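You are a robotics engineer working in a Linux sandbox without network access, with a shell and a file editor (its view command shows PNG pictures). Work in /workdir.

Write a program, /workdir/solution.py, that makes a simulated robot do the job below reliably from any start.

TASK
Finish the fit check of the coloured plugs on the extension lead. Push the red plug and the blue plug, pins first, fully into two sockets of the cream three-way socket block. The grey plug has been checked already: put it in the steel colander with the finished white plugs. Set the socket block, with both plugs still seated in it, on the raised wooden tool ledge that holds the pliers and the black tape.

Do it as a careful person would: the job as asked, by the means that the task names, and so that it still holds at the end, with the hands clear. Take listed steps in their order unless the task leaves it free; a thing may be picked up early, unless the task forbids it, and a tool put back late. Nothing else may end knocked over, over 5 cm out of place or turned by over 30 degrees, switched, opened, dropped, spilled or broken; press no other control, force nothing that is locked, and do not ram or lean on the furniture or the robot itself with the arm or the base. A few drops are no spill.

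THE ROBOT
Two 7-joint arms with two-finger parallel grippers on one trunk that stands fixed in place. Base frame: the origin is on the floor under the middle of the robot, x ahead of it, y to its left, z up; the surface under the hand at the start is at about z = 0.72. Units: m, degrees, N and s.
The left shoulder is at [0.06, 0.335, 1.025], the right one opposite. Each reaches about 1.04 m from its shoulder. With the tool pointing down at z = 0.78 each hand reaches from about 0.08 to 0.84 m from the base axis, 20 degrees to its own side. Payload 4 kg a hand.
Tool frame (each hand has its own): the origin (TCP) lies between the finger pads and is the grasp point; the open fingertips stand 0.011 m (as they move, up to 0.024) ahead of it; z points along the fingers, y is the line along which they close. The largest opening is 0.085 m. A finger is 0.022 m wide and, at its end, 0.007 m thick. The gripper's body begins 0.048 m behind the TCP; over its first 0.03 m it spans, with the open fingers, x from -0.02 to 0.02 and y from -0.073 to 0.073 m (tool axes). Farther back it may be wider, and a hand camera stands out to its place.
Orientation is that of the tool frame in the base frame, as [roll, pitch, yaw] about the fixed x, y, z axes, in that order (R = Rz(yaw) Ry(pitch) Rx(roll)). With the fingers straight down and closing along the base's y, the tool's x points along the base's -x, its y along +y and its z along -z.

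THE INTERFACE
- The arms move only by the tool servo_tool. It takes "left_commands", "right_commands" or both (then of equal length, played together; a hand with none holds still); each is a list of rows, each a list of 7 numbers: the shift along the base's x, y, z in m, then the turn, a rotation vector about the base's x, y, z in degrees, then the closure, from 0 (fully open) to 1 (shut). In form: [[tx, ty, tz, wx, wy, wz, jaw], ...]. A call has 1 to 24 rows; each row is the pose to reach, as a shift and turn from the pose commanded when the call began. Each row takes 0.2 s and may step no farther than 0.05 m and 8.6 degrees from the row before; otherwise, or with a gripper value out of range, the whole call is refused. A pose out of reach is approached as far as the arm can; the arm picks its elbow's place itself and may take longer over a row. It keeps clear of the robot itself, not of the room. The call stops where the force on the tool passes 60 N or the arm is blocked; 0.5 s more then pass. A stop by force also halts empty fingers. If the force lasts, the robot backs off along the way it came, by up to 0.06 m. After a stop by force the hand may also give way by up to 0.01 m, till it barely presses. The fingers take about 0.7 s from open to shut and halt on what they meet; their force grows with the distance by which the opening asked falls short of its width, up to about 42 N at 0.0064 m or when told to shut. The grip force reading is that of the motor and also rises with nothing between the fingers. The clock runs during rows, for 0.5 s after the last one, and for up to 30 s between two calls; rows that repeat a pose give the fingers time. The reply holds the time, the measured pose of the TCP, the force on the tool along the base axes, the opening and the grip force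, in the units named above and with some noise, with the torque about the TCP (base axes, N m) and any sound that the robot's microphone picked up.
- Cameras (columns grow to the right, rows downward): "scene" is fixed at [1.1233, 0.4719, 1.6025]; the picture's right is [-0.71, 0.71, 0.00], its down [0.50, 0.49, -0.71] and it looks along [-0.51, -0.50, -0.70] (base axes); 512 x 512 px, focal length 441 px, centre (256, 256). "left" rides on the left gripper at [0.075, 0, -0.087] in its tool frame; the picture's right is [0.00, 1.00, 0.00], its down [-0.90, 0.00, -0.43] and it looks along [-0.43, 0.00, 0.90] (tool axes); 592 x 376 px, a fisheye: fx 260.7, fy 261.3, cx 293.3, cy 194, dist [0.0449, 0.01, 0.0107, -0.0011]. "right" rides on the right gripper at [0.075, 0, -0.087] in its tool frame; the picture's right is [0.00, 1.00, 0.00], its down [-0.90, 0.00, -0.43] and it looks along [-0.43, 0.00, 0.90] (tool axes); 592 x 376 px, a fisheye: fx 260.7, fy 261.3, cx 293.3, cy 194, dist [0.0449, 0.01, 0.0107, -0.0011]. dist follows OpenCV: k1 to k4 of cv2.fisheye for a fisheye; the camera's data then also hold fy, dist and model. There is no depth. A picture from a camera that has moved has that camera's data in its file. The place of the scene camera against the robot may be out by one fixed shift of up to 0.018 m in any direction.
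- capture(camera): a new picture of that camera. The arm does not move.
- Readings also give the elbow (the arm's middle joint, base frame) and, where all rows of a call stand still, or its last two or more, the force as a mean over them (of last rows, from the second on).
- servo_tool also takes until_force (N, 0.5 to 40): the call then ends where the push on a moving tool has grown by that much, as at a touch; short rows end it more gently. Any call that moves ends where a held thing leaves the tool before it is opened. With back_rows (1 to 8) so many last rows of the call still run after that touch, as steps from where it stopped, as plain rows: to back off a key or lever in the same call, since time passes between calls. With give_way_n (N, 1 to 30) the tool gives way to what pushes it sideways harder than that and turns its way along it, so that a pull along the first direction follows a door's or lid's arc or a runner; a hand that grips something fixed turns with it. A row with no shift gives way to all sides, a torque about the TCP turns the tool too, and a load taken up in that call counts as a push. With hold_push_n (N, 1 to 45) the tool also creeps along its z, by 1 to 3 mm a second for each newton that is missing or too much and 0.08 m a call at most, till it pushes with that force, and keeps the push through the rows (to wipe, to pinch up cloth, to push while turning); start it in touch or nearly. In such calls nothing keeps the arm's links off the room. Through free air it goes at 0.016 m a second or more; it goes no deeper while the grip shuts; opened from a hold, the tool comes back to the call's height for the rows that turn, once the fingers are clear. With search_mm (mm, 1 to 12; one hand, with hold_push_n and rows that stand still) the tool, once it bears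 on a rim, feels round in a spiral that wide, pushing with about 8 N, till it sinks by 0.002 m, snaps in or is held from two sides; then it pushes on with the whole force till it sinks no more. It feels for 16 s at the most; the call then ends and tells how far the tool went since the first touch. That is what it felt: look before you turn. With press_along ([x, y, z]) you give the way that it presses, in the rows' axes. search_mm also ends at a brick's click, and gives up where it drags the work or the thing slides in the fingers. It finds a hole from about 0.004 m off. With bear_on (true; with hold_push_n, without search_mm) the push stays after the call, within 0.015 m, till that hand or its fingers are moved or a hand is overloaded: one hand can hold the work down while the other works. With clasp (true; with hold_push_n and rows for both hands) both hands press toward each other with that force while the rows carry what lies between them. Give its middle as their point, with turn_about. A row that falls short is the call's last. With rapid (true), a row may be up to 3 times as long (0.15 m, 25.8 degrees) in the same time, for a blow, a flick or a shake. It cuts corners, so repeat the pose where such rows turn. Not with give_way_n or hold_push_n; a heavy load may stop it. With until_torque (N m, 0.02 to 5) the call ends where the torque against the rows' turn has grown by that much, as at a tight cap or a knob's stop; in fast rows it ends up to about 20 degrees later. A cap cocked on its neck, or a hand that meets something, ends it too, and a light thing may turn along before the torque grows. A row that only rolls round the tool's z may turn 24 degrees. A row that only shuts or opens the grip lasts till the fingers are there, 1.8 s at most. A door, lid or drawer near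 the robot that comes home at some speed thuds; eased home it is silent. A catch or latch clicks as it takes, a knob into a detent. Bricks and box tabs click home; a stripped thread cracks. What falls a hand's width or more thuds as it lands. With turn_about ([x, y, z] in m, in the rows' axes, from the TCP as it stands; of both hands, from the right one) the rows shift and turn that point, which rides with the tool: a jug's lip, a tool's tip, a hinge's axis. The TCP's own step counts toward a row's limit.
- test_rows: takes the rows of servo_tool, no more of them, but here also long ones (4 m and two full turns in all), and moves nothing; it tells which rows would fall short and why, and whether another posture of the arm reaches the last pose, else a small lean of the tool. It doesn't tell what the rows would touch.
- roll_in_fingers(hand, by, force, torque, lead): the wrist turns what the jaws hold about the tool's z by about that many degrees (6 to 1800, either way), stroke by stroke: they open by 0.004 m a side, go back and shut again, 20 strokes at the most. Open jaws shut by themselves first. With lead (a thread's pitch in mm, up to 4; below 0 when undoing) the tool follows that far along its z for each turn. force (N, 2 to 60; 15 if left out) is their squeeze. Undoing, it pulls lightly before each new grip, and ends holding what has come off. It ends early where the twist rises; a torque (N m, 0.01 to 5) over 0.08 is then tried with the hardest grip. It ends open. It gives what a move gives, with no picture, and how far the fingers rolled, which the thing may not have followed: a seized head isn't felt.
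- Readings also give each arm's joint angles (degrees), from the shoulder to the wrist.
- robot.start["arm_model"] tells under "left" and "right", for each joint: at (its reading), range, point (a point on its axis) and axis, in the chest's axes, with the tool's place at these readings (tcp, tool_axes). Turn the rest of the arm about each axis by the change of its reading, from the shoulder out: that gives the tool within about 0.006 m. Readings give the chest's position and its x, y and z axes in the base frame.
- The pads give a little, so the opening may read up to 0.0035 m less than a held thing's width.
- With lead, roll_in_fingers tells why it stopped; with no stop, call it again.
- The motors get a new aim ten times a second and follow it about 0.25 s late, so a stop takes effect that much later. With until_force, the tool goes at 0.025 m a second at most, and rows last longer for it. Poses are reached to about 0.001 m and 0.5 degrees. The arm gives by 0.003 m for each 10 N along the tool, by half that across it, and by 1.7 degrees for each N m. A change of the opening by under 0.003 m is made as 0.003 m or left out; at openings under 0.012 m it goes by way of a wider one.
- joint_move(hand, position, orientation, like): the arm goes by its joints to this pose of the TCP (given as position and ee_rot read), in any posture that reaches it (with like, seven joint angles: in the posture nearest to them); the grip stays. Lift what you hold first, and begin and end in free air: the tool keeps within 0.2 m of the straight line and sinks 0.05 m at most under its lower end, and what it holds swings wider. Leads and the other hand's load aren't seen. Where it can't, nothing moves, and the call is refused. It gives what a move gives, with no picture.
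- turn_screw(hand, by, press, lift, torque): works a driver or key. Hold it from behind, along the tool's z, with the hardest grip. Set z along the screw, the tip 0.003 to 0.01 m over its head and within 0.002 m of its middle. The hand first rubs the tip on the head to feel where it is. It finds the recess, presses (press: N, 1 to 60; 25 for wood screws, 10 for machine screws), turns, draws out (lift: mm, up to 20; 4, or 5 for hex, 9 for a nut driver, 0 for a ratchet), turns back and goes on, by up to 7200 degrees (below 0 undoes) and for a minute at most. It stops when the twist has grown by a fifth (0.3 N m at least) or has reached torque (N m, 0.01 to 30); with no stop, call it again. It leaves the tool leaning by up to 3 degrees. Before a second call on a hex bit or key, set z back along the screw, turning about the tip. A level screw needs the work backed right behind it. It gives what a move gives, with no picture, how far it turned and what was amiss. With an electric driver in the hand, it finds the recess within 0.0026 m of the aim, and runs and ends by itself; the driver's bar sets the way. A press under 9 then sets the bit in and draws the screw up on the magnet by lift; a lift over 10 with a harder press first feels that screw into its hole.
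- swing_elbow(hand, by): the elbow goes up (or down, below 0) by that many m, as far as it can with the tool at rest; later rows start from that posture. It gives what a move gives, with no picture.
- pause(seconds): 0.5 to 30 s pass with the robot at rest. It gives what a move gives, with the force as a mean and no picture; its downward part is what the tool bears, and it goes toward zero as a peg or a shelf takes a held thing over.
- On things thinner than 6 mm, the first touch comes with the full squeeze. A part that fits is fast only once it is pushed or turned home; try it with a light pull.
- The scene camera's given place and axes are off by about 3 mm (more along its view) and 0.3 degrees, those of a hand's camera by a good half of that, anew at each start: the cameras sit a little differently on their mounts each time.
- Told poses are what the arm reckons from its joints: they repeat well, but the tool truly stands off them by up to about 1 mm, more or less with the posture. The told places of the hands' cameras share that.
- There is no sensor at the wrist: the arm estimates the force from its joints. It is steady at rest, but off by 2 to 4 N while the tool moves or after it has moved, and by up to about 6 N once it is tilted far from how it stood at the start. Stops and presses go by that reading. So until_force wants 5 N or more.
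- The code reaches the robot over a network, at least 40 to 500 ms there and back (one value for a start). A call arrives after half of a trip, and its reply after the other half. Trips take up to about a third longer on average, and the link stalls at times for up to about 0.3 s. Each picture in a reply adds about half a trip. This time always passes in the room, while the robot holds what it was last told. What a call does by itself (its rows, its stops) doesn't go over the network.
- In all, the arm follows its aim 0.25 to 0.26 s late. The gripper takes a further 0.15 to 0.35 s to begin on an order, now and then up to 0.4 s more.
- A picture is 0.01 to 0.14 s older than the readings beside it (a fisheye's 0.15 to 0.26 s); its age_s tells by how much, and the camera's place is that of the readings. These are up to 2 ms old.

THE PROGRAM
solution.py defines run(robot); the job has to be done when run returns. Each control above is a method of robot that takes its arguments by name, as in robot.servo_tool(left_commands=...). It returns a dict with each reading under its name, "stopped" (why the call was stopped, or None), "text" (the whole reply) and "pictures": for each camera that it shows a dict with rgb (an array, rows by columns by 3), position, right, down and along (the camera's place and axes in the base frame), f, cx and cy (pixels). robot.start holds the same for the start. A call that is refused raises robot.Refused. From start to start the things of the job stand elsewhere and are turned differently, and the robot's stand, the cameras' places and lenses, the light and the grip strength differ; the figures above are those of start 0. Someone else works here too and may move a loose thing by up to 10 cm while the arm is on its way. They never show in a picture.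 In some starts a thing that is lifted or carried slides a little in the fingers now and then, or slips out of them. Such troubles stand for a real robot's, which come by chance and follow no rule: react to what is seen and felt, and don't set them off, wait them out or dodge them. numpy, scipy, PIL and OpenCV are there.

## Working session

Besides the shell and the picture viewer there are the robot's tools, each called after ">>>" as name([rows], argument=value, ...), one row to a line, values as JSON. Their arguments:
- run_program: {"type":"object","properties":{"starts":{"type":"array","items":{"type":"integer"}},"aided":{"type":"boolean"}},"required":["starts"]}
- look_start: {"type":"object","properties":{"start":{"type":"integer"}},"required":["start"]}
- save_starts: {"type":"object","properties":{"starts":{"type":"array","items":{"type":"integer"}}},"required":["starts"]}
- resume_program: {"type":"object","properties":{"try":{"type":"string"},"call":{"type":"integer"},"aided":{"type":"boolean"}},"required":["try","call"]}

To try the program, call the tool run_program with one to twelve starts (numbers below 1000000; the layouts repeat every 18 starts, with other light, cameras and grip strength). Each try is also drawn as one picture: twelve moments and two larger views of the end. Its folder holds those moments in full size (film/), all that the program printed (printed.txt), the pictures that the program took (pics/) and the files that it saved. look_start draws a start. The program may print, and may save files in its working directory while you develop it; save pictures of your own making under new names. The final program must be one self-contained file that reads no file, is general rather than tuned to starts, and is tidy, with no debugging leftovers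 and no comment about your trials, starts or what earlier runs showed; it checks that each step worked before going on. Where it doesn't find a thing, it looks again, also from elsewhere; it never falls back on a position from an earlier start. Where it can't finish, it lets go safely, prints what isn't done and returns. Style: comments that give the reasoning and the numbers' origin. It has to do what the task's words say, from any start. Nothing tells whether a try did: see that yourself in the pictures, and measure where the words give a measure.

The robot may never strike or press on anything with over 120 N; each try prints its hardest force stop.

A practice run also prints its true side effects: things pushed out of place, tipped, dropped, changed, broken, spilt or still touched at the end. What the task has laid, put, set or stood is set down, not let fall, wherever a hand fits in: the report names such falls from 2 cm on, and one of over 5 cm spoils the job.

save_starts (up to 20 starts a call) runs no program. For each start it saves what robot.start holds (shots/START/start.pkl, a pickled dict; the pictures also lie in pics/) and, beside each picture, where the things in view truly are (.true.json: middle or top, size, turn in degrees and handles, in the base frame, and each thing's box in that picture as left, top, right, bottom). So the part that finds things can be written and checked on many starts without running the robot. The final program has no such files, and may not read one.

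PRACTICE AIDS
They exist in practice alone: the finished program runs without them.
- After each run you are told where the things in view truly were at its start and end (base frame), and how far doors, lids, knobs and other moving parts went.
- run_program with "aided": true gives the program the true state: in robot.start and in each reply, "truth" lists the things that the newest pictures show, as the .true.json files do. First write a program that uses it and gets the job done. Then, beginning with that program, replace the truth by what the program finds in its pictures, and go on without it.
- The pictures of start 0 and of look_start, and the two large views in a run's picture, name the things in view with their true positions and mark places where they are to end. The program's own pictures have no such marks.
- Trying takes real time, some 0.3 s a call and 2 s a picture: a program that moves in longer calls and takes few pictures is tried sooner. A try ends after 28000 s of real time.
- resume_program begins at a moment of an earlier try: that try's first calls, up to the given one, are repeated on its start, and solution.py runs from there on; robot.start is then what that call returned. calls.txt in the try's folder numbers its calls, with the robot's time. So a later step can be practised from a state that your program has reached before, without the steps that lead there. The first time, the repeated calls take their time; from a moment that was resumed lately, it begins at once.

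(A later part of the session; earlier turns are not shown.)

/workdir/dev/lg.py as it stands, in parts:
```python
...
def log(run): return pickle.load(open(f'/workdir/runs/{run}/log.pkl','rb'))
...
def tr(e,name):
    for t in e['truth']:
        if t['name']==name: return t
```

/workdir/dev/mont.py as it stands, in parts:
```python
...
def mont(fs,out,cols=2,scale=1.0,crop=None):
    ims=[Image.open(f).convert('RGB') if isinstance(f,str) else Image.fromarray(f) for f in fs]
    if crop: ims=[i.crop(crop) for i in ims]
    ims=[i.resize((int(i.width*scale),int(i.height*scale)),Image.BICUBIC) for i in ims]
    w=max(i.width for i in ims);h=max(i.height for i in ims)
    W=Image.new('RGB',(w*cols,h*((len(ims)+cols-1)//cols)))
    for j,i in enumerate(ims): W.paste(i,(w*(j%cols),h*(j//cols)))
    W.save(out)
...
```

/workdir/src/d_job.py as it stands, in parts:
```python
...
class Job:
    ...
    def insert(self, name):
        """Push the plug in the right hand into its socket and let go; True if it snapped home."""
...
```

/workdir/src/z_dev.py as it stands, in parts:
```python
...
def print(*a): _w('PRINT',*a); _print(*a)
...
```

```bash
cd /workdir && cat src/c_motion.py
```

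```text
# --------------------------------------------------------------------------- moving

FINGER_WIDE, FINGER_THICK = 0.022, 0.013     # 7 mm thick at its end, 13 mm higher up
WRIST_BACK, WRIST_REACH = 0.31, 0.705        # from the arm model, 20 mm short of full stretch
CLEAR = DESK + 0.15     # TCP height at which a held plug passes over the ledge and colander
TOUCH = 7               # the force reading is off by up to 4 N in motion
PUSH = 28               # push fits take up to 24 N, and the reading may be 4 N high


def turned(vector):
    return Rotation.from_rotvec(vector, degrees=True).as_matrix()


def attitude(azimuth, lean=0.0):
    """Tool axes with the camera toward `azimuth` and the fingers down, or leaning that way."""
    upright = np.column_stack([heading(azimuth), heading(azimuth - 90), -UP])
    return turned(lean * heading(azimuth - 90)) @ upright


def split(axes):
    """Tool axes as the azimuth of an upright hand and the rotation vector that tilts it."""
    hinge = np.cross(-UP, axes[:, 2])
    size = np.linalg.norm(hinge)
    tilt = hinge / (size + 1e-12) * np.degrees(np.arctan2(size, -axes[2, 2]))
    return bearing(turned(-tilt) @ axes[:, 0]), tilt


def fingertips(opening):
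    """How far the fingertips stand ahead of the TCP: 11 to 24 mm, as they swing on links."""
    return 0.011 + 0.057 * (np.sqrt(1 - (opening / 0.114 - 0.1) ** 2) - 0.764)


def tcp_for(tips, axes, opening):
    """The TCP that puts the lowest edge of the fingertips level with this point, and over it."""
    return tips + FINGER_WIDE / 2 * abs(axes[2, 0]) * UP - fingertips(opening) * axes[:, 2]


class Arm:
    """One arm. It keeps its commanded pose, as rows are relative to that and not to readings."""

    def __init__(self, robot, side, shoulder, middle, rest, posture):
        """`middle` is the azimuth in the middle of the wrist's range, `rest` is (point,
        azimuth) and `posture` the joint angles there that leave each joint most room."""
        self.robot, self.side, self.shoulder = robot, side, np.array(shoulder)
        self.middle, self.rest, self.posture = middle, rest, posture
        self.readings = robot.start
        self.jaw, self.azimuth = 0.0, middle
        self.load = None        # the width of what it holds
        self.mat = None         # the mat's colour in its camera
        self.heard = []
        self.parked = False
        self.adopt_readings()

    @property
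    def width(self):
        return self.readings[f"{self.side}_gripper_width"]

    @property
    def height(self):
        return self.readings[f"{self.side}_position"][2]

    def adopt_readings(self):
        self.point = np.array(self.readings[f"{self.side}_position"])
        angles = self.readings[f"{self.side}_ee_rot"]
        self.axes = Rotation.from_euler("xyz", angles, degrees=True).as_matrix()
        self.azimuth = wrap(split(self.axes)[0], self.azimuth)

    def reaches(self, point, axes):
        return np.linalg.norm(point - WRIST_BACK * axes[:, 2] - self.shoulder) < WRIST_REACH

    def check_load(self):
        if self.load and (self.width < self.load - 0.005 or "left the tool" in self.readings["text"]):
            self.load = None
            raise Trouble(f"a held thing slipped out near the {self.side} hand")

    def look(self):
        view = View(self.robot.capture(camera=self.side)["pictures"][self.side], self.mat)
        self.mat = view.mat
        return view

    def play(self, poses, **options):
        """Run one call of (point, axes) rows; False if it ended at a touch or fell short."""
        rows = [np.r_[point - self.point,
                      Rotation.from_matrix(axes @ self.axes.T).as_rotvec(degrees=True),
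                      self.jaw].tolist() for point, axes in poses]
        self.readings = self.robot.servo_tool(**{f"{self.side}_commands": rows}, **options)
        self.parked = False
        self.heard += [line for line in self.readings["text"].splitlines() if "heard" in line]
        stopped = self.readings["stopped"]
        whole = not stopped and "out of reach" not in self.readings["text"]
        for _, axes in poses:
            self.azimuth = wrap(split(axes)[0], self.azimuth)
        if whole and "hold_push_n" not in options:
            self.point, self.axes = poses[-1]
        else:
            self.adopt_readings()
        self.check_load()
        if stopped and not options:
            raise Trouble(f"the {self.side} arm was stopped: {stopped}")
        return whole

    def move(self, point=None, axes=None, step=0.04, **options):
        """Go straight to a pose, turning the way round that keeps the wrist in its range."""
        start, azimuth, tilt = self.point, self.azimuth, split(self.axes)[1]
        shift = np.zeros(3) if point is None else point - start
        goal, goal_tilt = split(self.axes if axes is None else axes)
        goal = wrap(goal, azimuth)
        if abs(goal - self.middle) > 200:
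            goal = wrap(goal, self.middle)
        turn, tip = goal - azimuth, goal_tilt - tilt
        count = 1 + int(max(np.linalg.norm(shift) / step, (abs(turn) + np.linalg.norm(tip)) / 8.2))
        poses = [(start + k * shift, turned(tilt + k * tip) @ attitude(azimuth + k * turn))
                 for k in np.arange(1, count + 1) / count]
        return all(self.play(poses[i:i + 24], **options) for i in range(0, count, 24))

    def rise(self, by):
        self.move(self.point + by * UP)

    def travel(self, point, axes=None):
        """Go to a pose by way of a height that clears everything on the desk."""
        if apart(point, self.point) > 0.03:
            if self.point[2] < CLEAR - 0.02:
                self.move(at_height(self.point, CLEAR))
            if point[2] < CLEAR:
                self.move(at_height(point, CLEAR), axes)
        return self.move(point, axes)

    def lower(self, z, force=TOUCH, step=0.003):
        """Go straight down, to this height at most; True if something stopped the hand."""
        return not self.move(at_height(self.point, z), step=step, until_force=force)

    def aim_fingers(self, opening):
        """Set the opening that the fingers take on during the next move."""
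        self.jaw = float(np.clip(1 - opening / 0.085, 0, 1))

    def open(self, opening):
        self.load = None
        self.aim_fingers(opening)
        self.play([(self.point, self.axes)] * 2)

    def shut(self):
        self.aim_fingers(0)
        self.play([(self.point, self.axes)] * 3)
        return self.width

    def park(self):
        """Rise, and go by the joints to the rest pose, which also unwinds the wrist."""
        if self.parked:
            return
        if self.point[2] < DESK + 0.2:
            self.move(at_height(self.point, DESK + 0.22))
        point, azimuth = self.rest
        try:
            self.readings = self.robot.joint_move(hand=self.side, position=point, like=self.posture,
                                                  orientation=[180, 0, azimuth])
            self.azimuth = azimuth
            self.adopt_readings()
            self.check_load()
        except self.robot.Refused:
            self.move(np.array(point), attitude(azimuth))
        self.parked = True
```

```bash
cd /workdir && sed -n 1,330p src/d_job.py
```

```text
# --------------------------------------------------------------------------- the job

TIP_GAP = 0.002         # fingertips over the desk in a grip: deep, yet clear of the arm's error
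HOVER = 0.062           # fingertips then pass just over a seated plug
SPARE = 0.0055          # opening to spare on each side of a plug; pictures are good to 3 mm
IN_LEFT = fingertips(PLUG_WIDE) + TIP_GAP - PLUG_THICK / 2     # a plug's middle ahead of the TCP
IN_RIGHT = fingertips(PLUG_THICK) + 0.007      # its front face: the fingers stay 7 mm back
PIN_REACH = IN_RIGHT + PIN_LONG

# The plug changes hands low over the middle of the desk, its pins 38 degrees off plumb:
# that shares the quarter turn between the wrists and keeps both hands off the desk.
MEETING = np.array([0.52, -0.07, DESK + 0.11])
GIVING = attitude(135, -52)
TAKING = GIVING[:, [1, 2, 0]]

# Places of the right hand from which its camera covers the desk, the first one best.
LOOKOUTS = [(0.56, -0.2), (0.46, -0.05), (0.46, -0.38), (0.66, -0.05), (0.68, -0.35)]
LOOKOUT_HEIGHT = DESK + 0.28


def title(name):
    return "socket block" if name == "block" else f"{name} plug"


def half_turns(angle, near):
    """The angle or its opposite, whichever lies nearer."""
    return wrap(angle, near, 180)


class Job:
    def __init__(self, robot):
        self.left = Arm(robot, "left", (0.06, 0.335, 1.025), 315,
                        ([0.5, 0.25, LOOKOUT_HEIGHT], 180), [10, 25, -15, 85, 6, 72, 165])
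        self.right = Arm(robot, "right", (0.06, -0.335, 1.025), 20,
                         ([0.5, -0.3, LOOKOUT_HEIGHT], 0), [5, 25, -5, 85, 3, 70, -5])
        self.places = {}        # what lies on the desk, as last seen
        self.mat_room = None
        self.seated = []        # plugs that stand in the block
        self.finished = set()
        self.misses = Counter()

    def open_steps(self):
        """What is still to do, in the task's order, as (words, step)."""
        steps = [(name, f"seat the {name} plug", partial(self.seat, name)) for name in SOCKETS]
        steps += [("grey", "put the grey plug in the colander", self.put_grey_away),
                  ("block", "set the socket block on the ledge", self.shelve_block)]
        return [(words, step) for name, words, step in steps if name not in self.finished]

    def other(self, arm):
        return self.left if arm is self.right else self.right

    # ---- finding things

    def find(self, view, name, grid):
        if name != "block":
            return find_plug(view, name, grid)
        block = find_block(view, grid, self.seated)
        if block and not self.seated and name in self.places:
            block.angle = half_turns(block.angle, self.places[name].angle)
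        return block

    def survey(self, *needed):
        """Find afresh all that lies on the desk, from more places till the needed are seen."""
        names = [name for name in ("block", "red", "blue", "grey", "green")
                 if name not in self.seated and name not in self.finished]
        found = {}
        self.left.park()
        for i, point in enumerate(LOOKOUTS):
            self.right.travel(at_height(point, LOOKOUT_HEIGHT), attitude(0))
            view = self.right.look()
            if i == 0:
                self.mat_room = room_on_mat(view)
            for name in names:
                place = found.get(name) or self.find(view, name, WORKSPACE)
                if place:
                    found[name] = place
            if all(name in found for name in needed):
                self.places = found
                return
        raise Trouble("cannot see the " + " or the ".join(title(n) for n in needed if n not in found))

    def close_in(self, arm, name, pose):
        """Hover over a thing, following it till it is seen where it was expected.

        pose(place) gives the hand's point and axes. Returns the last view.
        """
        for _ in range(4):
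            expected = self.places[name]
            arm.travel(*pose(expected))
            view = arm.look()
            seen = self.find(view, name, Grid.around(expected.point, 0.14, 0.003))
            if seen is None:
                self.survey(name)
                self.other(arm).park()
                continue
            self.places[name] = seen
            if seen.near(expected, 0.015, 15):
                return view
        raise Trouble(f"cannot get a steady look at the {title(name)}")

    def look_from_both_sides(self, arm, name):
        """Place a plug and the block to half a millimetre: turned round, the camera errs
        the other way."""
        axes, sights = arm.axes, {name: [], "block": []}
        for side in (turned(180 * UP) @ axes, axes):
            arm.move(axes=side)
            view = arm.look()
            for thing, places in sights.items():
                places.append(self.find(view, thing, Grid.around(self.places[name].point, 0.12, 0.003)))
        for thing, (first, second) in sights.items():
            if first and second and apart(first.point, second.point) < 0.012:
                self.places[thing] = replace(second, point=(first.point + second.point) / 2)

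    def room(self, name, hand, opening):
        """The least gap between the other things and fingers that are lowered at this place."""
        def fingers(wide, thick):
            offsets = opening / 2 + np.linspace(0, thick, 4)
            return hand.at(*lattice(np.linspace(-wide / 2, wide / 2, 5), np.r_[offsets, -offsets], [0]))

        low = fingers(FINGER_WIDE, FINGER_THICK)
        high = fingers(0.04, 0.03)      # the knuckles, level with the tail of a seated plug
        gaps = [0.05]
        for other, place in self.places.items():
            if other == "block" != name:
                gaps.append(place.gap(low, BLOCK_LONG, BLOCK_WIDE))
                gaps += [replace(place, point=place.at(SOCKETS[plug])).gap(high, PLUG_THICK, PLUG_WIDE)
                         for plug in self.seated]
            elif other != name:
                gaps.append(place.gap(low, -2 * PLUG_TAIL, PLUG_WIDE))
        return min(gaps)

    def free_spot(self, near, radius):
        """The nearest point that both hands reach and that has this much bare mat round it."""
        points = WORKSPACE.points(DESK)
        room = self.mat_room.copy()
        for arm in (self.left, self.right):
            room[apart(points, arm.shoulder) > WRIST_REACH - 0.04] = -1
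        usable = points[room >= min(radius, room.max())]
        return usable[np.argmin(apart(usable, near))]

    # ---- handling things

    def pick(self, arm, name, attitudes):
        """Grip a thing across its width, in the first of attitudes(place) that is in reach."""
        width, spare = (BLOCK_WIDE, 0.009) if name == "block" else (PLUG_WIDE, SPARE)
        opening = width + 2 * spare

        def pose(place, height=TIP_GAP + HOVER, along=0.0, across=0.0):
            for axes in attitudes(place):
                if arm.reaches(tcp_for(place.point, axes, width), axes):
                    return tcp_for(place.at(along, across, height), axes, width), axes
            raise Trouble(f"the {title(name)} is out of the {arm.side} hand's reach")

        def gap(along, across):
            place = self.places[name]
            room = self.room(name, replace(place, point=place.at(along, across)), opening)
            return min(room, spare - abs(across), 0.004)

        self.other(arm).park()
        arm.aim_fingers(opening)
        self.close_in(arm, name, pose)
        if name != "block" and gap(0, 0) < 0.004:
            self.look_from_both_sides(arm, name)
        shifts = ([(along, 0) for along in (0, 0.012, -0.012, 0.024, -0.024)] if name == "block"
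                  else [(0, across * 0.001) for across in sorted(range(-4, 5), key=abs)])
        shift = max(shifts, key=lambda shift: gap(*shift))
        self.misses[name] += 1
        if gap(*shift) < 0:
            raise Trouble(f"there is no room for the fingers beside the {title(name)}")

        point, axes = pose(self.places[name], TIP_GAP, *shift)
        arm.move(point + 0.026 * UP, axes)
        if arm.lower(point[2], step=0.005):
            if arm.height > point[2] + LEAD_THICK + 0.001:
                raise Trouble(f"a finger came down on something beside the {title(name)}")
            arm.rise(0.0015)        # it only stood on the lead
        if arm.shut() > width + 0.002:      # the lead is caught too, so grip above it
            arm.open(opening)
            arm.move(point + (LEAD_THICK + 0.0005 - TIP_GAP) * UP)
            arm.shut()
        if abs(arm.width - width) > 0.0025:
            felt = arm.width
            arm.open(opening)
            raise Trouble(f"the fingers closed to {felt:.3f} m, which is not the {title(name)}")
        arm.load, self.misses[name] = width, 0
        if name != "block":
            del self.places[name]
        return arm.point[2] - point[2]

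    def set_down(self, arm, lowest):
        """Lower what is held till it stands, and let go; `lowest` bounds the fingertips."""
        if not arm.lower(tcp_for(lowest * UP, arm.axes, arm.load)[2]):
            raise Trouble("nothing took the held thing where it was to be set down")
        arm.open(arm.load + 0.011)

    def put_on_desk(self, arm, spot):
        tips = partial(tcp_for, axes=arm.axes, opening=arm.load)
        arm.move(at_height(arm.point, max(arm.point[2], tips(spot + 0.03 * UP)[2])))
        arm.move(at_height(tips(spot), arm.point[2]))
        self.set_down(arm, DESK - 0.008)
        arm.rise(HOVER)

    def bring_in_reach(self, arm, name, attitudes):
        """Have the other hand move a thing to the middle of the desk if this one cannot reach it."""
        place, helper = self.places[name], self.other(arm)
        if any(arm.reaches(tcp_for(place.point, axes, 0), axes) for axes in attitudes(place)):
            return
        self.pick(helper, name, lambda place: [attitude(half_turns(place.angle, helper.middle))])
        if name != "block":
            helper.move(at_height(helper.point, CLEAR - 0.03))
        self.put_on_desk(helper, self.free_spot(place.point, 0.06 if name == "block" else 0.045))
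        self.survey(name)

    # ---- the lead

    def lead_end(self):
        """The end of the block (+1 or -1) that its lead leaves by, from a look at each end face."""
        block, marks = self.places["block"], {}
        axes = attitude(half_turns(block.angle + 90, 30))
        for end in (1, -1):
            self.right.travel(block.at(end * 0.13, 0, 0.135) - 0.02 * axes[:, 0], axes)
            view = self.right.look()
            seen = self.find(view, "block", Grid.around(block.point, 0.08, 0.003))
            if not (seen and seen.near(block, 0.015, 15)):
                raise Trouble("the socket block is no longer where it was")
            marks[end] = lead_mark(view, seen, end)
        return max(marks, key=marks.get)

    def clear_block(self):
        """Wipe the lead off the empty block, lest a plug trap it there."""
        def pose(block):
            return block.at(0, 0, 0.1), attitude(half_turns(block.angle + 90, 30))

        right = self.right
        for attempt in range(3):
            right.aim_fingers(0.085)
            view = self.close_in(right, "block", pose)
            block = self.places["block"]
            covered = lead_on_top(view, block)
            if not covered.size:
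                return
            # The fingers straddle the block just below its top, above the plugs on the desk,
            # and push the loop off the end where it does not fall across its own start.
            way = -self.lead_end()
            axes, opening = attitude(half_turns(block.angle, 20)), BLOCK_WIDE + 0.008
            start = way * ((way * covered).min() - 0.03)
            end = way * (BLOCK_LONG / 2 + 0.005 + 0.012 * attempt)
            right.aim_fingers(opening)
            right.travel(tcp_for(block.at(start, 0, BLOCK_HIGH + 0.02), axes, opening), axes)
            right.lower(tcp_for(block.at(0, 0, PLUG_THICK + 0.0025), axes, opening)[2])
            right.move(at_height(block.at(end), right.point[2]), step=0.005, until_force=TOUCH)
            right.rise(HOVER)

    # ---- the plugs

    def seat(self, name):
        def upright(place):
            return [attitude(place.angle)]

        snapped = False
        if name not in self.seated:
            self.survey(name, "block")
            self.bring_in_reach(self.right, "block", upright)
            self.bring_in_reach(self.left, name, upright)
            if not self.seated:
                self.choose_sockets(name)
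                self.clear_block()
            raised = self.pick(self.left, name, upright)
            self.hand_over(raised)
            snapped = self.insert(name)
        if not snapped:
            self.press_home(name)
        self.finished.add(name)

    def choose_sockets(self, name):
        """Give the first plug the socket farther from the second, which is yet to be gripped."""
        block = self.places["block"]
        second = next((self.places.get(other) for other in SOCKETS if other != name), None)
        if second and apart(block.at(SOCKETS[name]), second.point) < apart(block.point, second.point):
            block.angle = wrap(block.angle + 180)

    def hand_over(self, raised):
        """Pass the plug from the left hand, which gripped it `raised` too high, to the right."""
        left, right, pins = self.left, self.right, TAKING[:, 2]
        left.move(at_height(left.point, MEETING[2]))
        if not left.move(MEETING - GIVING @ [PLUG_FRONT, 0, IN_LEFT + raised], GIVING):
            raise Trouble("the left hand did not get to the meeting place")
        point = MEETING - IN_RIGHT * pins
        right.aim_fingers(PLUG_THICK + 0.021)
        if not (right.move(point - 0.06 * pins, TAKING) and right.move(point, step=0.015)):
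            raise Trouble("the right hand did not get to the meeting place")
        taken = abs(right.shut() - PLUG_THICK) < 0.003
        if taken:
            right.load = PLUG_THICK
            left.open(0.05)
            left.move(left.point - 0.06 * GIVING[:, 2])
            # Half upright first, so that the move by the joints does not swing the hand low.
            left.move(np.array([0.45, 0.12, DESK + 0.23]), attitude(160, -20))
            left.park()
        else:
            right.open(PLUG_THICK + 0.021)
            right.move(point - 0.06 * pins)
            raise Trouble("the right hand did not get hold of the plug")

    def enter_socket(self, name):
        """Try to lower the pins of the plug in the right hand into their holes."""
        def pose(block, share=1.0, above=0.04):
            return (block.at(share * SOCKETS[name], 0, BLOCK_HIGH + PIN_REACH + above),
                    attitude(half_turns(block.angle + 90, 30)))

        right = self.right
        self.close_in(right, "block", pose)
        # Standing the pins on the block midway between two sockets tells how far they
        # stick out of the hand, and brings them into the plane of the holes.
        block = self.places["block"]
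        point, axes = pose(block, 0.5, 0.0)
        right.move(point + 0.016 * UP, axes)
        touched = right.lower(point[2] - 0.008)
        top = right.height
        shift = pin_to_hole(right.look(), block, name, Place(right.point, right.azimuth))
        if touched and shift is not None:
            right.rise(0.003)
            right.move(right.point + shift, step=0.005)
            right.lower(top - PIN_LONG, step=0.002)
            if right.height > top - 0.004:      # on the holes' rims: feel round for them
                right.move(at_height(right.point, top + 0.002))
                right.play([(right.point, right.axes)] * 3, hold_push_n=10, search_mm=4)
            if right.height < top - 0.004:
                return True
        right.move(at_height(right.point, top + 0.04))
```

```bash
cd /workdir && sed -n 331,700p src/d_job.py; cat src/z_dev.py; cat dev/lg.py dev/mont.py
```

```text
        return False

    def insert(self, name):
        """Push the plug in the right hand into its socket and let go; True if it snapped home."""
        right = self.right
        right.heard.clear()
        if not any(self.enter_socket(name) for _ in range(4)):
            raise Trouble(f"the pins of the {name} plug do not enter the socket")
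        right.lower(right.point[2] - PIN_LONG - 0.025, PUSH, step=0.002)
        right.open(PLUG_THICK + 0.012)
        right.rise(0.045)
        self.seated.append(name)
        return any("snap" in sound for sound in right.heard)

    def tail_height(self, arm, name, floor, force):
        """Press shut fingertips on a seated plug's tail; how much higher it is than when home."""
        block = self.places["block"]
        axes = attitude(half_turns(block.angle + 90, arm.azimuth))
        home = tcp_for(at_height(block.at(SOCKETS[name]), floor + SEATED_HIGH), axes, 0)
        arm.aim_fingers(0)
        arm.move(home + 0.022 * UP, axes)
        arm.shut()
        arm.lower(home[2] - 0.02, force, step=0.002)
        height = arm.height - home[2]
        arm.move(home + 0.022 * UP)
        return height

    def press_home(self, name):
        """A plug can slide in the fingers under the push, so it is pressed again from behind."""
        def pose(block):
            return block.at(SOCKETS[name], 0, 0.11), attitude(half_turns(block.angle + 90, 30))

        view = self.close_in(self.right, "block", pose)
        standing = self.places["block"].rated(standing_rating(view, name)) > 0.3
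        height = self.tail_height(self.right, name, DESK, PUSH) if standing else -1
        if height < -0.005:
            self.seated.remove(name)
            raise Trouble(f"the {name} plug is not in its socket")
        if height > 0.0025:
            raise Trouble(f"the {name} plug stands {height:.3f} m proud of the block")

    def see_colander(self, lookouts):
        for point in lookouts:
            self.right.move(at_height(point, DESK + 0.24), attitude(0, 20))
            colander = find_colander(self.right.look())
            if colander:
                return colander.point
        raise Trouble("cannot see the colander")

    def put_grey_away(self):
        # A hand that leans out by 20 degrees reaches the colander; the plug is gripped
        # with the same lean, so that it is level again when it is set down.
        def leaning(plug):
            return [attitude(half_turns(plug.angle, 0), 20)]

        right = self.right
        self.survey("grey")
        self.bring_in_reach(right, "grey", leaning)
        self.right.travel(at_height((0.68, -0.2), DESK + 0.24), attitude(0, 20))
        middle = self.see_colander([(0.68, -0.2), (0.72, -0.38), (0.66, -0.05)])
        self.pick(right, "grey", leaning)
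        right.move(at_height(right.point, CLEAR))
        for _ in range(3):
            expected = middle
            right.move(at_height(expected - [0.02, 0, 0], CLEAR + 0.01), attitude(0, 20))
            seen = find_colander(right.look())
            middle = seen.point if seen else self.see_colander([expected - [0.06, 0, 0]])
            if seen and apart(middle, expected) < 0.015:
                break
        else:
            raise Trouble("cannot get a steady look at the colander")
        right.move(at_height(right.point, DESK + 0.085))
        self.set_down(right, DESK - 0.003)
        spot = right.point
        right.move(at_height(spot, CLEAR + 0.02))
        seen = find_colander(right.look())
        if seen and apart(seen.point, spot) > COLANDER_RADIUS - 0.03:
            raise Trouble("the colander was no longer under the grey plug")
        self.finished.add("grey")

    # ---- the ledge

    def see_ledge(self):
        """The middle of a bare strip across the ledge, its x pointing away from the robot."""
        left = self.left
        left.park()
        for x, y in ((0.5, 0.25), (0.6, 0.35), (0.5, 0.15), (0.42, 0.3)):
            left.move(at_height((x, y), LOOKOUT_HEIGHT))
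            ledge = find_ledge(left.look())
            if ledge:
                # From over its front part nothing of it is foreshortened or behind the fingers.
                left.move(at_height(ledge.at(0.11), LOOKOUT_HEIGHT))
                view = left.look()
                ledge = find_ledge(view)
            if ledge:
                along, room = free_lane(view, ledge)
                if room > BLOCK_WIDE / 2 + 0.008:
                    return replace(ledge, point=ledge.at(along, 0, LEDGE_HIGH))
        raise Trouble("cannot see a free place on the ledge")

    def shelve_block(self):
        left = self.left
        self.survey("block")
        end = self.lead_end()

        def lead(block):
            return wrap(block.angle + (0 if end > 0 else 180), 225)

        def grips(block):
            """Either way round, whichever keeps the wrist in range; leaning if need be."""
            azimuth = lead(block) + (0 if lead(block) > 170 else 180)
            return [attitude(azimuth, lean) for lean in (0, 20, -20)]

        self.bring_in_reach(left, "block", grips)
        self.right.park()
        lane = self.see_ledge()
        self.pick(left, "block", grips)

        # The block lands with its lead end still over the ledge's near side, so that the
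        # lead hangs clear of it, and is then slid to the middle with the lead trailing.
        axes = turned((lane.angle - 90 - lead(self.places["block"])) * UP) @ left.axes

        def over(across, height):
            return tcp_for(lane.at(0, across, TIP_GAP + height), axes, BLOCK_WIDE)

        left.rise(0.03)
        left.move(over(-LEDGE_WIDE / 2 - 0.08, 0.025), axes, step=0.03)
        left.move(over(-LEDGE_WIDE / 2 + 0.033, 0.025), step=0.03)
        if not left.lower(over(0, -0.012)[2]):
            raise Trouble("the ledge is not where it was seen")
        left.move(at_height(over(-0.01, 0), left.point[2] + 0.0005), step=0.012)
        self.set_down(left, lane.point[2] - 0.012)
        left.rise(HOVER)

        self.places["block"] = Place(lane.at(0, -0.01), lane.angle - 90 * end)
        heights = [self.tail_height(left, name, lane.point[2], PUSH) for name in SOCKETS]
        if max(np.abs(heights)) > 0.004:
            print(f"the plugs stand {np.round(heights, 4)} m off their height on the ledge")
        self.finished.add("block")
        left.park()

    # ---- after a mishap

    def recover(self):
        """Set down whatever is still held, and bring both hands up and out of the way."""
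        for arm in (self.right, self.left):
            if arm.load:
                self.other(arm).park()
                try:
                    arm.move(at_height(arm.point, max(arm.point[2], CLEAR - 0.02)))
                    self.put_on_desk(arm, self.free_spot(arm.point, 0.06))
                except Trouble as trouble:
                    print(trouble)
        for arm in (self.right, self.left):
            arm.park()


def run(robot):
    job, failures = Job(robot), Counter()
    job.left.park()
    job.right.park()
    while job.open_steps():
        words, step = job.open_steps()[0]
        try:
            step()
        except (Trouble, robot.Refused) as trouble:
            print(f"trying to {words}: {trouble}")
            failures[words] += 1
            job.recover()
            if failures[words] == 6:
                break
    left_to_do = [words for words, _ in job.open_steps()]
    print("not done: " + "; ".join(left_to_do) if left_to_do else "all done")


# ---- development hooks
import pickle as _pk, inspect as _ins, time as _tm, traceback as _tb
_run=run; _L=[]; _P=[]; _T={}
def _w(*a): _L.append(' '.join(str(x) for x in a))
def _who(n=2): return '<'.join([f.function for f in _ins.stack()[n:] if f.function not in ('run','call','<genexpr>','<listcomp>','<lambda>','play','move','wrapped','look','<module>','_run_code','_run_module_as_main')][:3])
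class _Spy:
    def __init__(s,r): s.r=r; s.start=r.start; s.Refused=r.Refused; s.n=0; s.note(r.start)
    def note(s,o):
        for t in o.get('truth') or []:
            old=_T.get(t['name']); _T[t['name']]=t
            if old and 'centre' in t and t['name'].split()[0] in('red','blue','grey','three-way','steel','green') and (np.abs(np.subtract(old['centre'],t['centre'])).max()>0.0015 or abs(old.get('tilt',0)-t.get('tilt',0))>1):
                _w('      T',t['name'][:9],t['centre'],t.get('yaw'),t.get('tilt'))
    def __getattr__(s,name):
        def call(**kw):
            o=getattr(s.r,name)(**kw); s.n+=1; who=_who()
            side=kw.get('camera') or kw.get('hand') or ('left' if 'left_commands' in kw else 'right')
            if name=='capture':
                _w(s.n,'PIC',len(_P),side,who); _P.append(dict(tag=who,cam=side,pic=o['pictures'][side],truth=o.get('truth') or [],read={k:v for k,v in o.items() if k.startswith(('left_','right_'))})); s.note(o)
            else:
                ex=[l[:150].replace('; the commanded pose is now the measured one','') for l in o['text'].split('\n') if not l.startswith(('left_','right_','chest','t:','left joints','right joints'))]
                ex=['TOUCH' if 'as much as was asked' in l else l for l in ex]
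                _w(s.n,o['t'],side[0].upper(),who,o[side+'_position'],'w',o[side+'_gripper_width'],'f',o[side+'_force'][2],[round(v) for v in o[side+'_joint angles']] if name=='joint_move' or [l for l in ex if l!='TOUCH'] else '',*ex)
            return o
        return call
def _fmt(r):
    if isinstance(r,Place): return f'Place({np.round(r.point[:2],4)} {r.angle:.1f} s{r.score:.2f})'
    if isinstance(r,np.ndarray): return str(np.round(r,4)) if r.size<6 else f'n{r.size} {r.min():.3f}..{r.max():.3f}'
    if isinstance(r,(float,np.floating,tuple)): return str(np.round(r,4))
    return str(r)
def _spy(f):
    def wrapped(*a,**k):
        r=f(*a,**k)
        if _P and f.__name__.startswith(('find','lead_on','lead_m','pin')): _P[-1].setdefault('calls',[]).append((f.__name__,[(tuple(x.point),x.angle) if isinstance(x,Place) else x for x in a[1:] if not isinstance(x,Grid)].__repr__(),(r.point,r.angle,r.score) if isinstance(r,Place) else r))
        _w('      =',f.__name__,*[x for x in a if isinstance(x,(str,int))],_fmt(r))
        return r
    return wrapped
for _n in ('find_plug','find_block','lead_on_top','lead_mark','pin_to_hole','find_colander','find_ledge','free_lane'): globals()[_n]=_spy(globals()[_n])
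for _n in ('tail_height','free_spot','lead_end'): setattr(Job,_n,_spy(getattr(Job,_n)))
_print=print
def print(*a): _w('PRINT',*a); _print(*a)
def run(robot):
    try: _run(_Spy(robot))
    except Exception: _w(_tb.format_exc()); raise
    finally:
        _pk.dump(_P,open('log.pkl','wb')); open('log.txt','w').write('\n'.join(_L)+'\n')
import pickle,glob,sys
sys.path.insert(0,'/workdir/dev')
def log(run): return pickle.load(open(f'/workdir/runs/{run}/log.pkl','rb'))
def get(run,tag,cam=None): return [e for e in log(run) if e['tag']==tag and cam in(None,e['cam'])]
def tr(e,name):
    for t in e['truth']:
        if t['name']==name: return t
import sys
from PIL import Image
def mont(fs,out,cols=2,scale=1.0,crop=None):
    ims=[Image.open(f).convert('RGB') if isinstance(f,str) else Image.fromarray(f) for f in fs]
    if crop: ims=[i.crop(crop) for i in ims]
    ims=[i.resize((int(i.width*scale),int(i.height*scale)),Image.BICUBIC) for i in ims]
    w=max(i.width for i in ims);h=max(i.height for i in ims)
    W=Image.new('RGB',(w*cols,h*((len(ims)+cols-1)//cols)))
    for j,i in enumerate(ims): W.paste(i,(w*(j%cols),h*(j//cols)))
    W.save(out)
if __name__=='__main__':
    mont(sys.argv[4:],sys.argv[1],int(sys.argv[2]),float(sys.argv[3]))
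```

```bash
cd /workdir && cat runs/011_start47/printed.txt; grep -n "lead_end" runs/011_start47/log.txt | head -8; awk '/shelve_block/{f=1} f' runs/011_start47/log.txt | head -40 | cut -c1-220
```

```text
trying to set the socket block on the ledge: the socket block is no longer where it was
trying to set the socket block on the ledge: the socket block is no longer where it was
trying to set the socket block on the ledge: the socket block is no longer where it was
trying to set the socket block on the ledge: the socket block is no longer where it was
trying to set the socket block on the ledge: the socket block is no longer where it was
trying to set the socket block on the ledge: the socket block is no longer where it was
not done: set the socket block on the ledge
127:92 156.6 R travel<lead_end<shelve_block [0.5874, -0.2001, 0.855] w 0.0393 f -0.3 
128:93 PIC 16 right lead_end<shelve_block
131:94 159.4 R travel<lead_end<shelve_block [0.3812, -0.0419, 0.8706] w 0.0393 f 0.3 
132:95 160.2 R travel<lead_end<shelve_block [0.3814, -0.0421, 0.8547] w 0.0393 f 1.5 
133:96 PIC 17 right lead_end<shelve_block
142:101 169.4 R travel<lead_end<shelve_block [0.5893, -0.2014, 0.855] w 0.0393 f -0.4 
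143:102 PIC 19 right lead_end<shelve_block
146:103 172.3 R travel<lead_end<shelve_block [0.3832, -0.0427, 0.8708] w 0.0393 f -0.1 
90 153.6 R travel<survey<shelve_block [0.5594, -0.1998, 0.9998] w 0.0393 f -1.1 
91 PIC 15 right survey<shelve_block
      = find_block Place([ 0.4973 -0.1054] -37.4 s1.54)
      = find_plug green Place([ 0.5815 -0.3979] -180.0 s0.83)
92 156.6 R travel<lead_end<shelve_block [0.5874, -0.2001, 0.855] w 0.0393 f -0.3 
93 PIC 16 right lead_end<shelve_block
      = find_block Place([ 0.4984 -0.1039] -38.5 s1.41)
      = lead_mark 1 0.3962
94 159.4 R travel<lead_end<shelve_block [0.3812, -0.0419, 0.8706] w 0.0393 f 0.3 
95 160.2 R travel<lead_end<shelve_block [0.3814, -0.0421, 0.8547] w 0.0393 f 1.5 
96 PIC 17 right lead_end<shelve_block
      = find_block None
PRINT trying to set the socket block on the ledge: the socket block is no longer where it was
97 162.1 R park<recover [0.3811, -0.0422, 0.9399] w 0.0393 f -0.9 
98 164.3 R park<recover [0.4999, -0.3, 1.0001] w 0.0393 f -0.8 [2, 21, -3, 90, 1, 70, -5]
99 166.3 R travel<survey<shelve_block [0.5599, -0.2001, 1.0002] w 0.0393 f -0.7 
100 PIC 18 right survey<shelve_block
      = find_block Place([ 0.4989 -0.1055] -37.8 s1.52)
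      = find_plug green Place([ 0.5834 -0.3981] -179.4 s0.85)
101 169.4 R travel<lead_end<shelve_block [0.5893, -0.2014, 0.855] w 0.0393 f -0.4 
102 PIC 19 right lead_end<shelve_block
      = find_block Place([ 0.4994 -0.104 ] -38.5 s1.41)
      = lead_mark 1 0.4751
103 172.3 R travel<lead_end<shelve_block [0.3832, -0.0427, 0.8708] w 0.0393 f -0.1 
104 173.1 R travel<lead_end<shelve_block [0.3836, -0.0422, 0.8551] w 0.0393 f 0.7 
105 PIC 20 right lead_end<shelve_block
      = find_block None
PRINT trying to set the socket block on the ledge: the socket block is no longer where it was
106 175.8 R park<recover [0.3839, -0.042, 0.9395] w 0.0393 f -0.9 
107 177.8 R park<recover [0.4998, -0.3011, 0.9999] w 0.0393 f -0.1 [1, 20, -3, 90, 1, 70, -5]
108 179.8 R travel<survey<shelve_block [0.5602, -0.2001, 1.0004] w 0.0393 f 0.4 
109 PIC 21 right survey<shelve_block
      = find_block Place([ 0.4992 -0.105 ] -37.4 s1.52)
      = find_plug green Place([ 0.5836 -0.3979] -179.4 s0.83)
110 183.4 R travel<lead_end<shelve_block [0.5905, -0.1997, 0.8701] w 0.0393 f -0.2 
111 184.2 R travel<lead_end<shelve_block [0.5903, -0.1983, 0.8548] w 0.0393 f -1.1 
112 PIC 22 right lead_end<shelve_block
      = find_block Place([ 0.4988 -0.104 ] -38.5 s1.40)
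      = lead_mark 1 0.453
113 187.1 R travel<lead_end<shelve_block [0.3837, -0.0411, 0.8703] w 0.0393 f -0.3 
```

```bash
cd /workdir && cat runs/011_start52/printed.txt; awk '/shelve_block/{f=1} f' runs/011_start52/log.txt | head -30 | cut -c1-220
```

```text
trying to set the socket block on the ledge: the socket block is no longer where it was
trying to set the socket block on the ledge: the socket block is no longer where it was
trying to set the socket block on the ledge: the socket block is no longer where it was
trying to set the socket block on the ledge: the socket block is no longer where it was
trying to set the socket block on the ledge: the socket block is no longer where it was
trying to set the socket block on the ledge: the socket block is no longer where it was
not done: set the socket block on the ledge
88 143.0 R travel<survey<shelve_block [0.5597, -0.1999, 0.9994] w 0.04 f 0.7 
89 PIC 14 right survey<shelve_block
      = find_block Place([0.7352 0.1168] 0.0 s0.78)
      = find_plug green None
90 146.2 R travel<lead_end<shelve_block [0.7048, -0.0581, 0.9371] w 0.04 f 2.0 [23, 72, 0, 2, 0, 106, 21] right hand out of reach, approached as far as the arm can: row 6 (row 6: joint 4 at its end (1 is at the shoulder)
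91 147.8 R travel<lead_end<shelve_block [0.7061, -0.0563, 0.9353] w 0.04 f -1.1 [23, 72, 1, 2, 0, 106, 21] right hand out of reach, approached as far as the arm can: row 1 (row 1: joint 4 at its end (1 is at the shoulder
92 PIC 15 right lead_end<shelve_block
      = find_block None
PRINT trying to set the socket block on the ledge: the socket block is no longer where it was
93 153.3 R park<recover [0.4996, -0.3002, 1.0001] w 0.04 f 0.8 [2, 20, -2, 90, 0, 69, -4]
94 155.3 R travel<survey<shelve_block [0.5606, -0.2005, 1.0] w 0.04 f 1.1 
95 PIC 16 right survey<shelve_block
      = find_block Place([0.7383 0.1176] -180.0 s0.76)
      = find_plug green None
96 159.8 R travel<lead_end<shelve_block [0.6096, 0.0978, 0.8712] w 0.04 f 0.5 
97 161.3 R travel<lead_end<shelve_block [0.6092, 0.098, 0.855] w 0.04 f 3.3 
98 PIC 17 right lead_end<shelve_block
      = find_block None
PRINT trying to set the socket block on the ledge: the socket block is no longer where it was
99 163.2 R park<recover [0.6082, 0.0979, 0.9401] w 0.04 f -0.7 
100 167.4 R park<recover [0.5, -0.2999, 1.0004] w 0.04 f 2.0 [2, 20, -3, 90, 1, 70, -5]
101 168.6 R travel<survey<shelve_block [0.5595, -0.1996, 0.9988] w 0.04 f 1.4 
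102 PIC 18 right survey<shelve_block
      = find_block Place([0.7388 0.1213] 179.2 s0.78)
      = find_plug green None
103 172.7 R travel<lead_end<shelve_block [0.6081, 0.1033, 0.8701] w 0.04 f 0.4 
104 173.6 R travel<lead_end<shelve_block [0.608, 0.103, 0.8549] w 0.04 f 1.6 
105 PIC 19 right lead_end<shelve_block
      = find_block None
PRINT trying to set the socket block on the ledge: the socket block is no longer where it was
```

```bash
cd /workdir && mkdir -p pics && python3 - <<'E'
import sys; sys.path.insert(0,'dev')
from lg import *; from mont import mont
a=log('011_start47'); b=log('011_start52'); c=log('011_start51'); d=log('011_start44')
print([ (i,e['tag']) for i,e in enumerate(c)][-14:])
print([ (i,e['tag']) for i,e in enumerate(d)][14:26])
print(tr(b[14],'three-way socket block') , [t['name'] for t in b[14]['truth']])
mont([a[17]['pic']['rgb'],a[15]['pic']['rgb'],b[14]['pic']['rgb'],b[13]['pic']['rgb']],'pics/m.png',2,1.3)
E
grep -n "" runs/011_start51/log.txt | awk '/press_home/{f=1} f' | head -40 | cut -c1-200
```

```text
[(68, 'survey<close_in<press_home'), (69, 'survey<close_in<press_home'), (70, 'close_in<press_home<seat'), (71, 'survey<close_in<press_home'), (72, 'survey<close_in<press_home'), (73, 'close_in<press_home<seat'), (74, 'survey<close_in<press_home'), (75, 'survey<close_in<press_home'), (76, 'close_in<press_home<seat'), (77, 'survey<close_in<press_home'), (78, 'survey<close_in<press_home'), (79, 'close_in<press_home<seat'), (80, 'survey<close_in<press_home'), (81, 'survey<close_in<press_home')]
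[(14, 'put_grey_away'), (15, 'put_grey_away'), (16, 'survey<shelve_block'), (17, 'lead_end<shelve_block'), (18, 'lead_end<shelve_block'), (19, 'close_in<pick<bring_in_reach'), (20, 'survey<close_in<pick'), (21, 'close_in<pick<bring_in_reach'), (22, 'survey<close_in<pick'), (23, 'close_in<pick<bring_in_reach'), (24, 'survey<close_in<pick'), (25, 'close_in<pick<bring_in_reach')]
{'name': 'three-way socket block', 'centre': [0.429, -0.21, 0.73], 'size': [0.037, 0.09, 0.021], 'yaw': 34.0, 'tilt': 0, 'foot_top_z': [0.72, 0.741]} ['red plug', 'three-way socket block', 'blue plug', 'grey plug', 'steel colander', 'tool ledge', 'pliers handle', 'black screwdriver', 'steel pliers', 'insulating tape roll', 'glass cup', 'white plug', 'right box flap', 'white plug', 'white plug', 'white plug']
49:37 63.0 R travel<close_in<press_home [0.4643, -0.1376, 0.8298] w 0.0272 f -0.6 
50:38 PIC 5 right close_in<press_home<seat
51:      T red plug [0.465, -0.138, 0.751] -177.0 0
52:      = find_block Place([ 0.4646 -0.1092] -86.9 s1.81)
53:39 65.0 R tail_height<press_home<seat [0.4658, -0.137, 0.8239] w 0.0 f 2.5 
54:40 66.2 R shut<tail_height<press_home [0.4659, -0.137, 0.8239] w 0.0 f 2.4 
55:41 70.9 R lower<tail_height<press_home [0.4664, -0.1374, 0.8019] w 0.0 f 3.0  TOUCH
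56:42 71.7 R tail_height<press_home<seat [0.4659, -0.1366, 0.8236] w 0.0 f -1.7 
57:      = tail_height red 28 -0.0003
58:43 72.6 R travel<survey<seat [0.4657, -0.1362, 0.87] w 0.0 f -0.9 
59:44 74.3 R travel<survey<seat [0.56, -0.1999, 1.0003] w 0.0 f -0.9 
60:45 PIC 6 right survey<seat
61:      = find_block Place([ 0.4649 -0.1093] -87.2 s1.42)
62:      = find_plug blue Place([ 0.5016 -0.0249] -179.4 s0.78)
63:      = find_plug grey Place([ 0.5503 -0.2514] 179.4 s0.95)
64:      = find_plug green Place([ 0.5314 -0.399 ] 178.8 s0.81)
65:46 77.8 R park<pick<seat [0.4996, -0.3004, 0.9997] w 0.0 f 1.3 [1, 20, -4, 90, 1, 70, -5]
66:47 80.1 L travel<close_in<pick [0.5017, -0.0255, 0.8695] w 0.0395 f -0.6 
67:48 81.1 L travel<close_in<pick [0.5017, -0.0258, 0.8074] w 0.0395 f -1.3 
68:49 PIC 7 left close_in<pick<seat
69:      = find_plug blue Place([ 0.4975 -0.026 ] -179.4 s0.91)
70:50 82.3 L pick<seat [0.4972, -0.0258, 0.7712] w 0.0395 f -0.9 
71:51 84.1 L lower<pick<seat [0.4973, -0.026, 0.7459] w 0.0395 f -0.7 
72:52 90.1 L shut<pick<seat [0.4973, -0.0264, 0.7464] w 0.0304 f 0.7 
73:53 91.3 L hand_over<seat [0.4975, -0.0257, 0.8302] w 0.0289 f 0.3 
74:54 94.3 L hand_over<seat [0.5135, -0.0643, 0.8497] w 0.0289 f -1.7 
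75:55 97.0 R hand_over<seat [0.5606, -0.1093, 0.9032] w 0.0359 f 0.5 
76:56 98.4 R hand_over<seat [0.5334, -0.0833, 0.8554] w 0.0359 f 0.7 
77:57 100.2 R shut<hand_over<seat [0.5344, -0.0836, 0.8546] w 0.0152 f 0.6 
78:58 101.6 L open<hand_over<seat [0.5138, -0.0644, 0.8495] w 0.0503 f -0.9 
79:59 102.5 L hand_over<seat [0.4799, -0.0307, 0.8866] w 0.0503 f -2.4 
80:60 105.3 L hand_over<seat [0.4497, 0.1198, 0.9503] w 0.0503 f 0.0 
81:61 107.8 L park<hand_over<seat [0.5004, 0.2499, 0.9996] w 0.0503 f -0.3 [2, 22, -12, 88, 5, 70, 165]
82:62 110.4 R travel<close_in<enter_socket [0.4641, -0.0812, 0.8706] w 0.0152 f -0.2 
83:63 111.4 R travel<close_in<enter_socket [0.464, -0.0811, 0.8303] w 0.0152 f 2.0 
84:64 PIC 8 right close_in<enter_socket<insert
85:      T red plug [0.466, -0.135, 0.751] -176.0 0
86:      T three-way [0.464, -0.107, 0.73] -177.0 0
87:      T blue plug [0.463, -0.081, 0.812] -177.0 1
88:      = find_block Place([ 0.4649 -0.1069] -85.4 s1.58)
```

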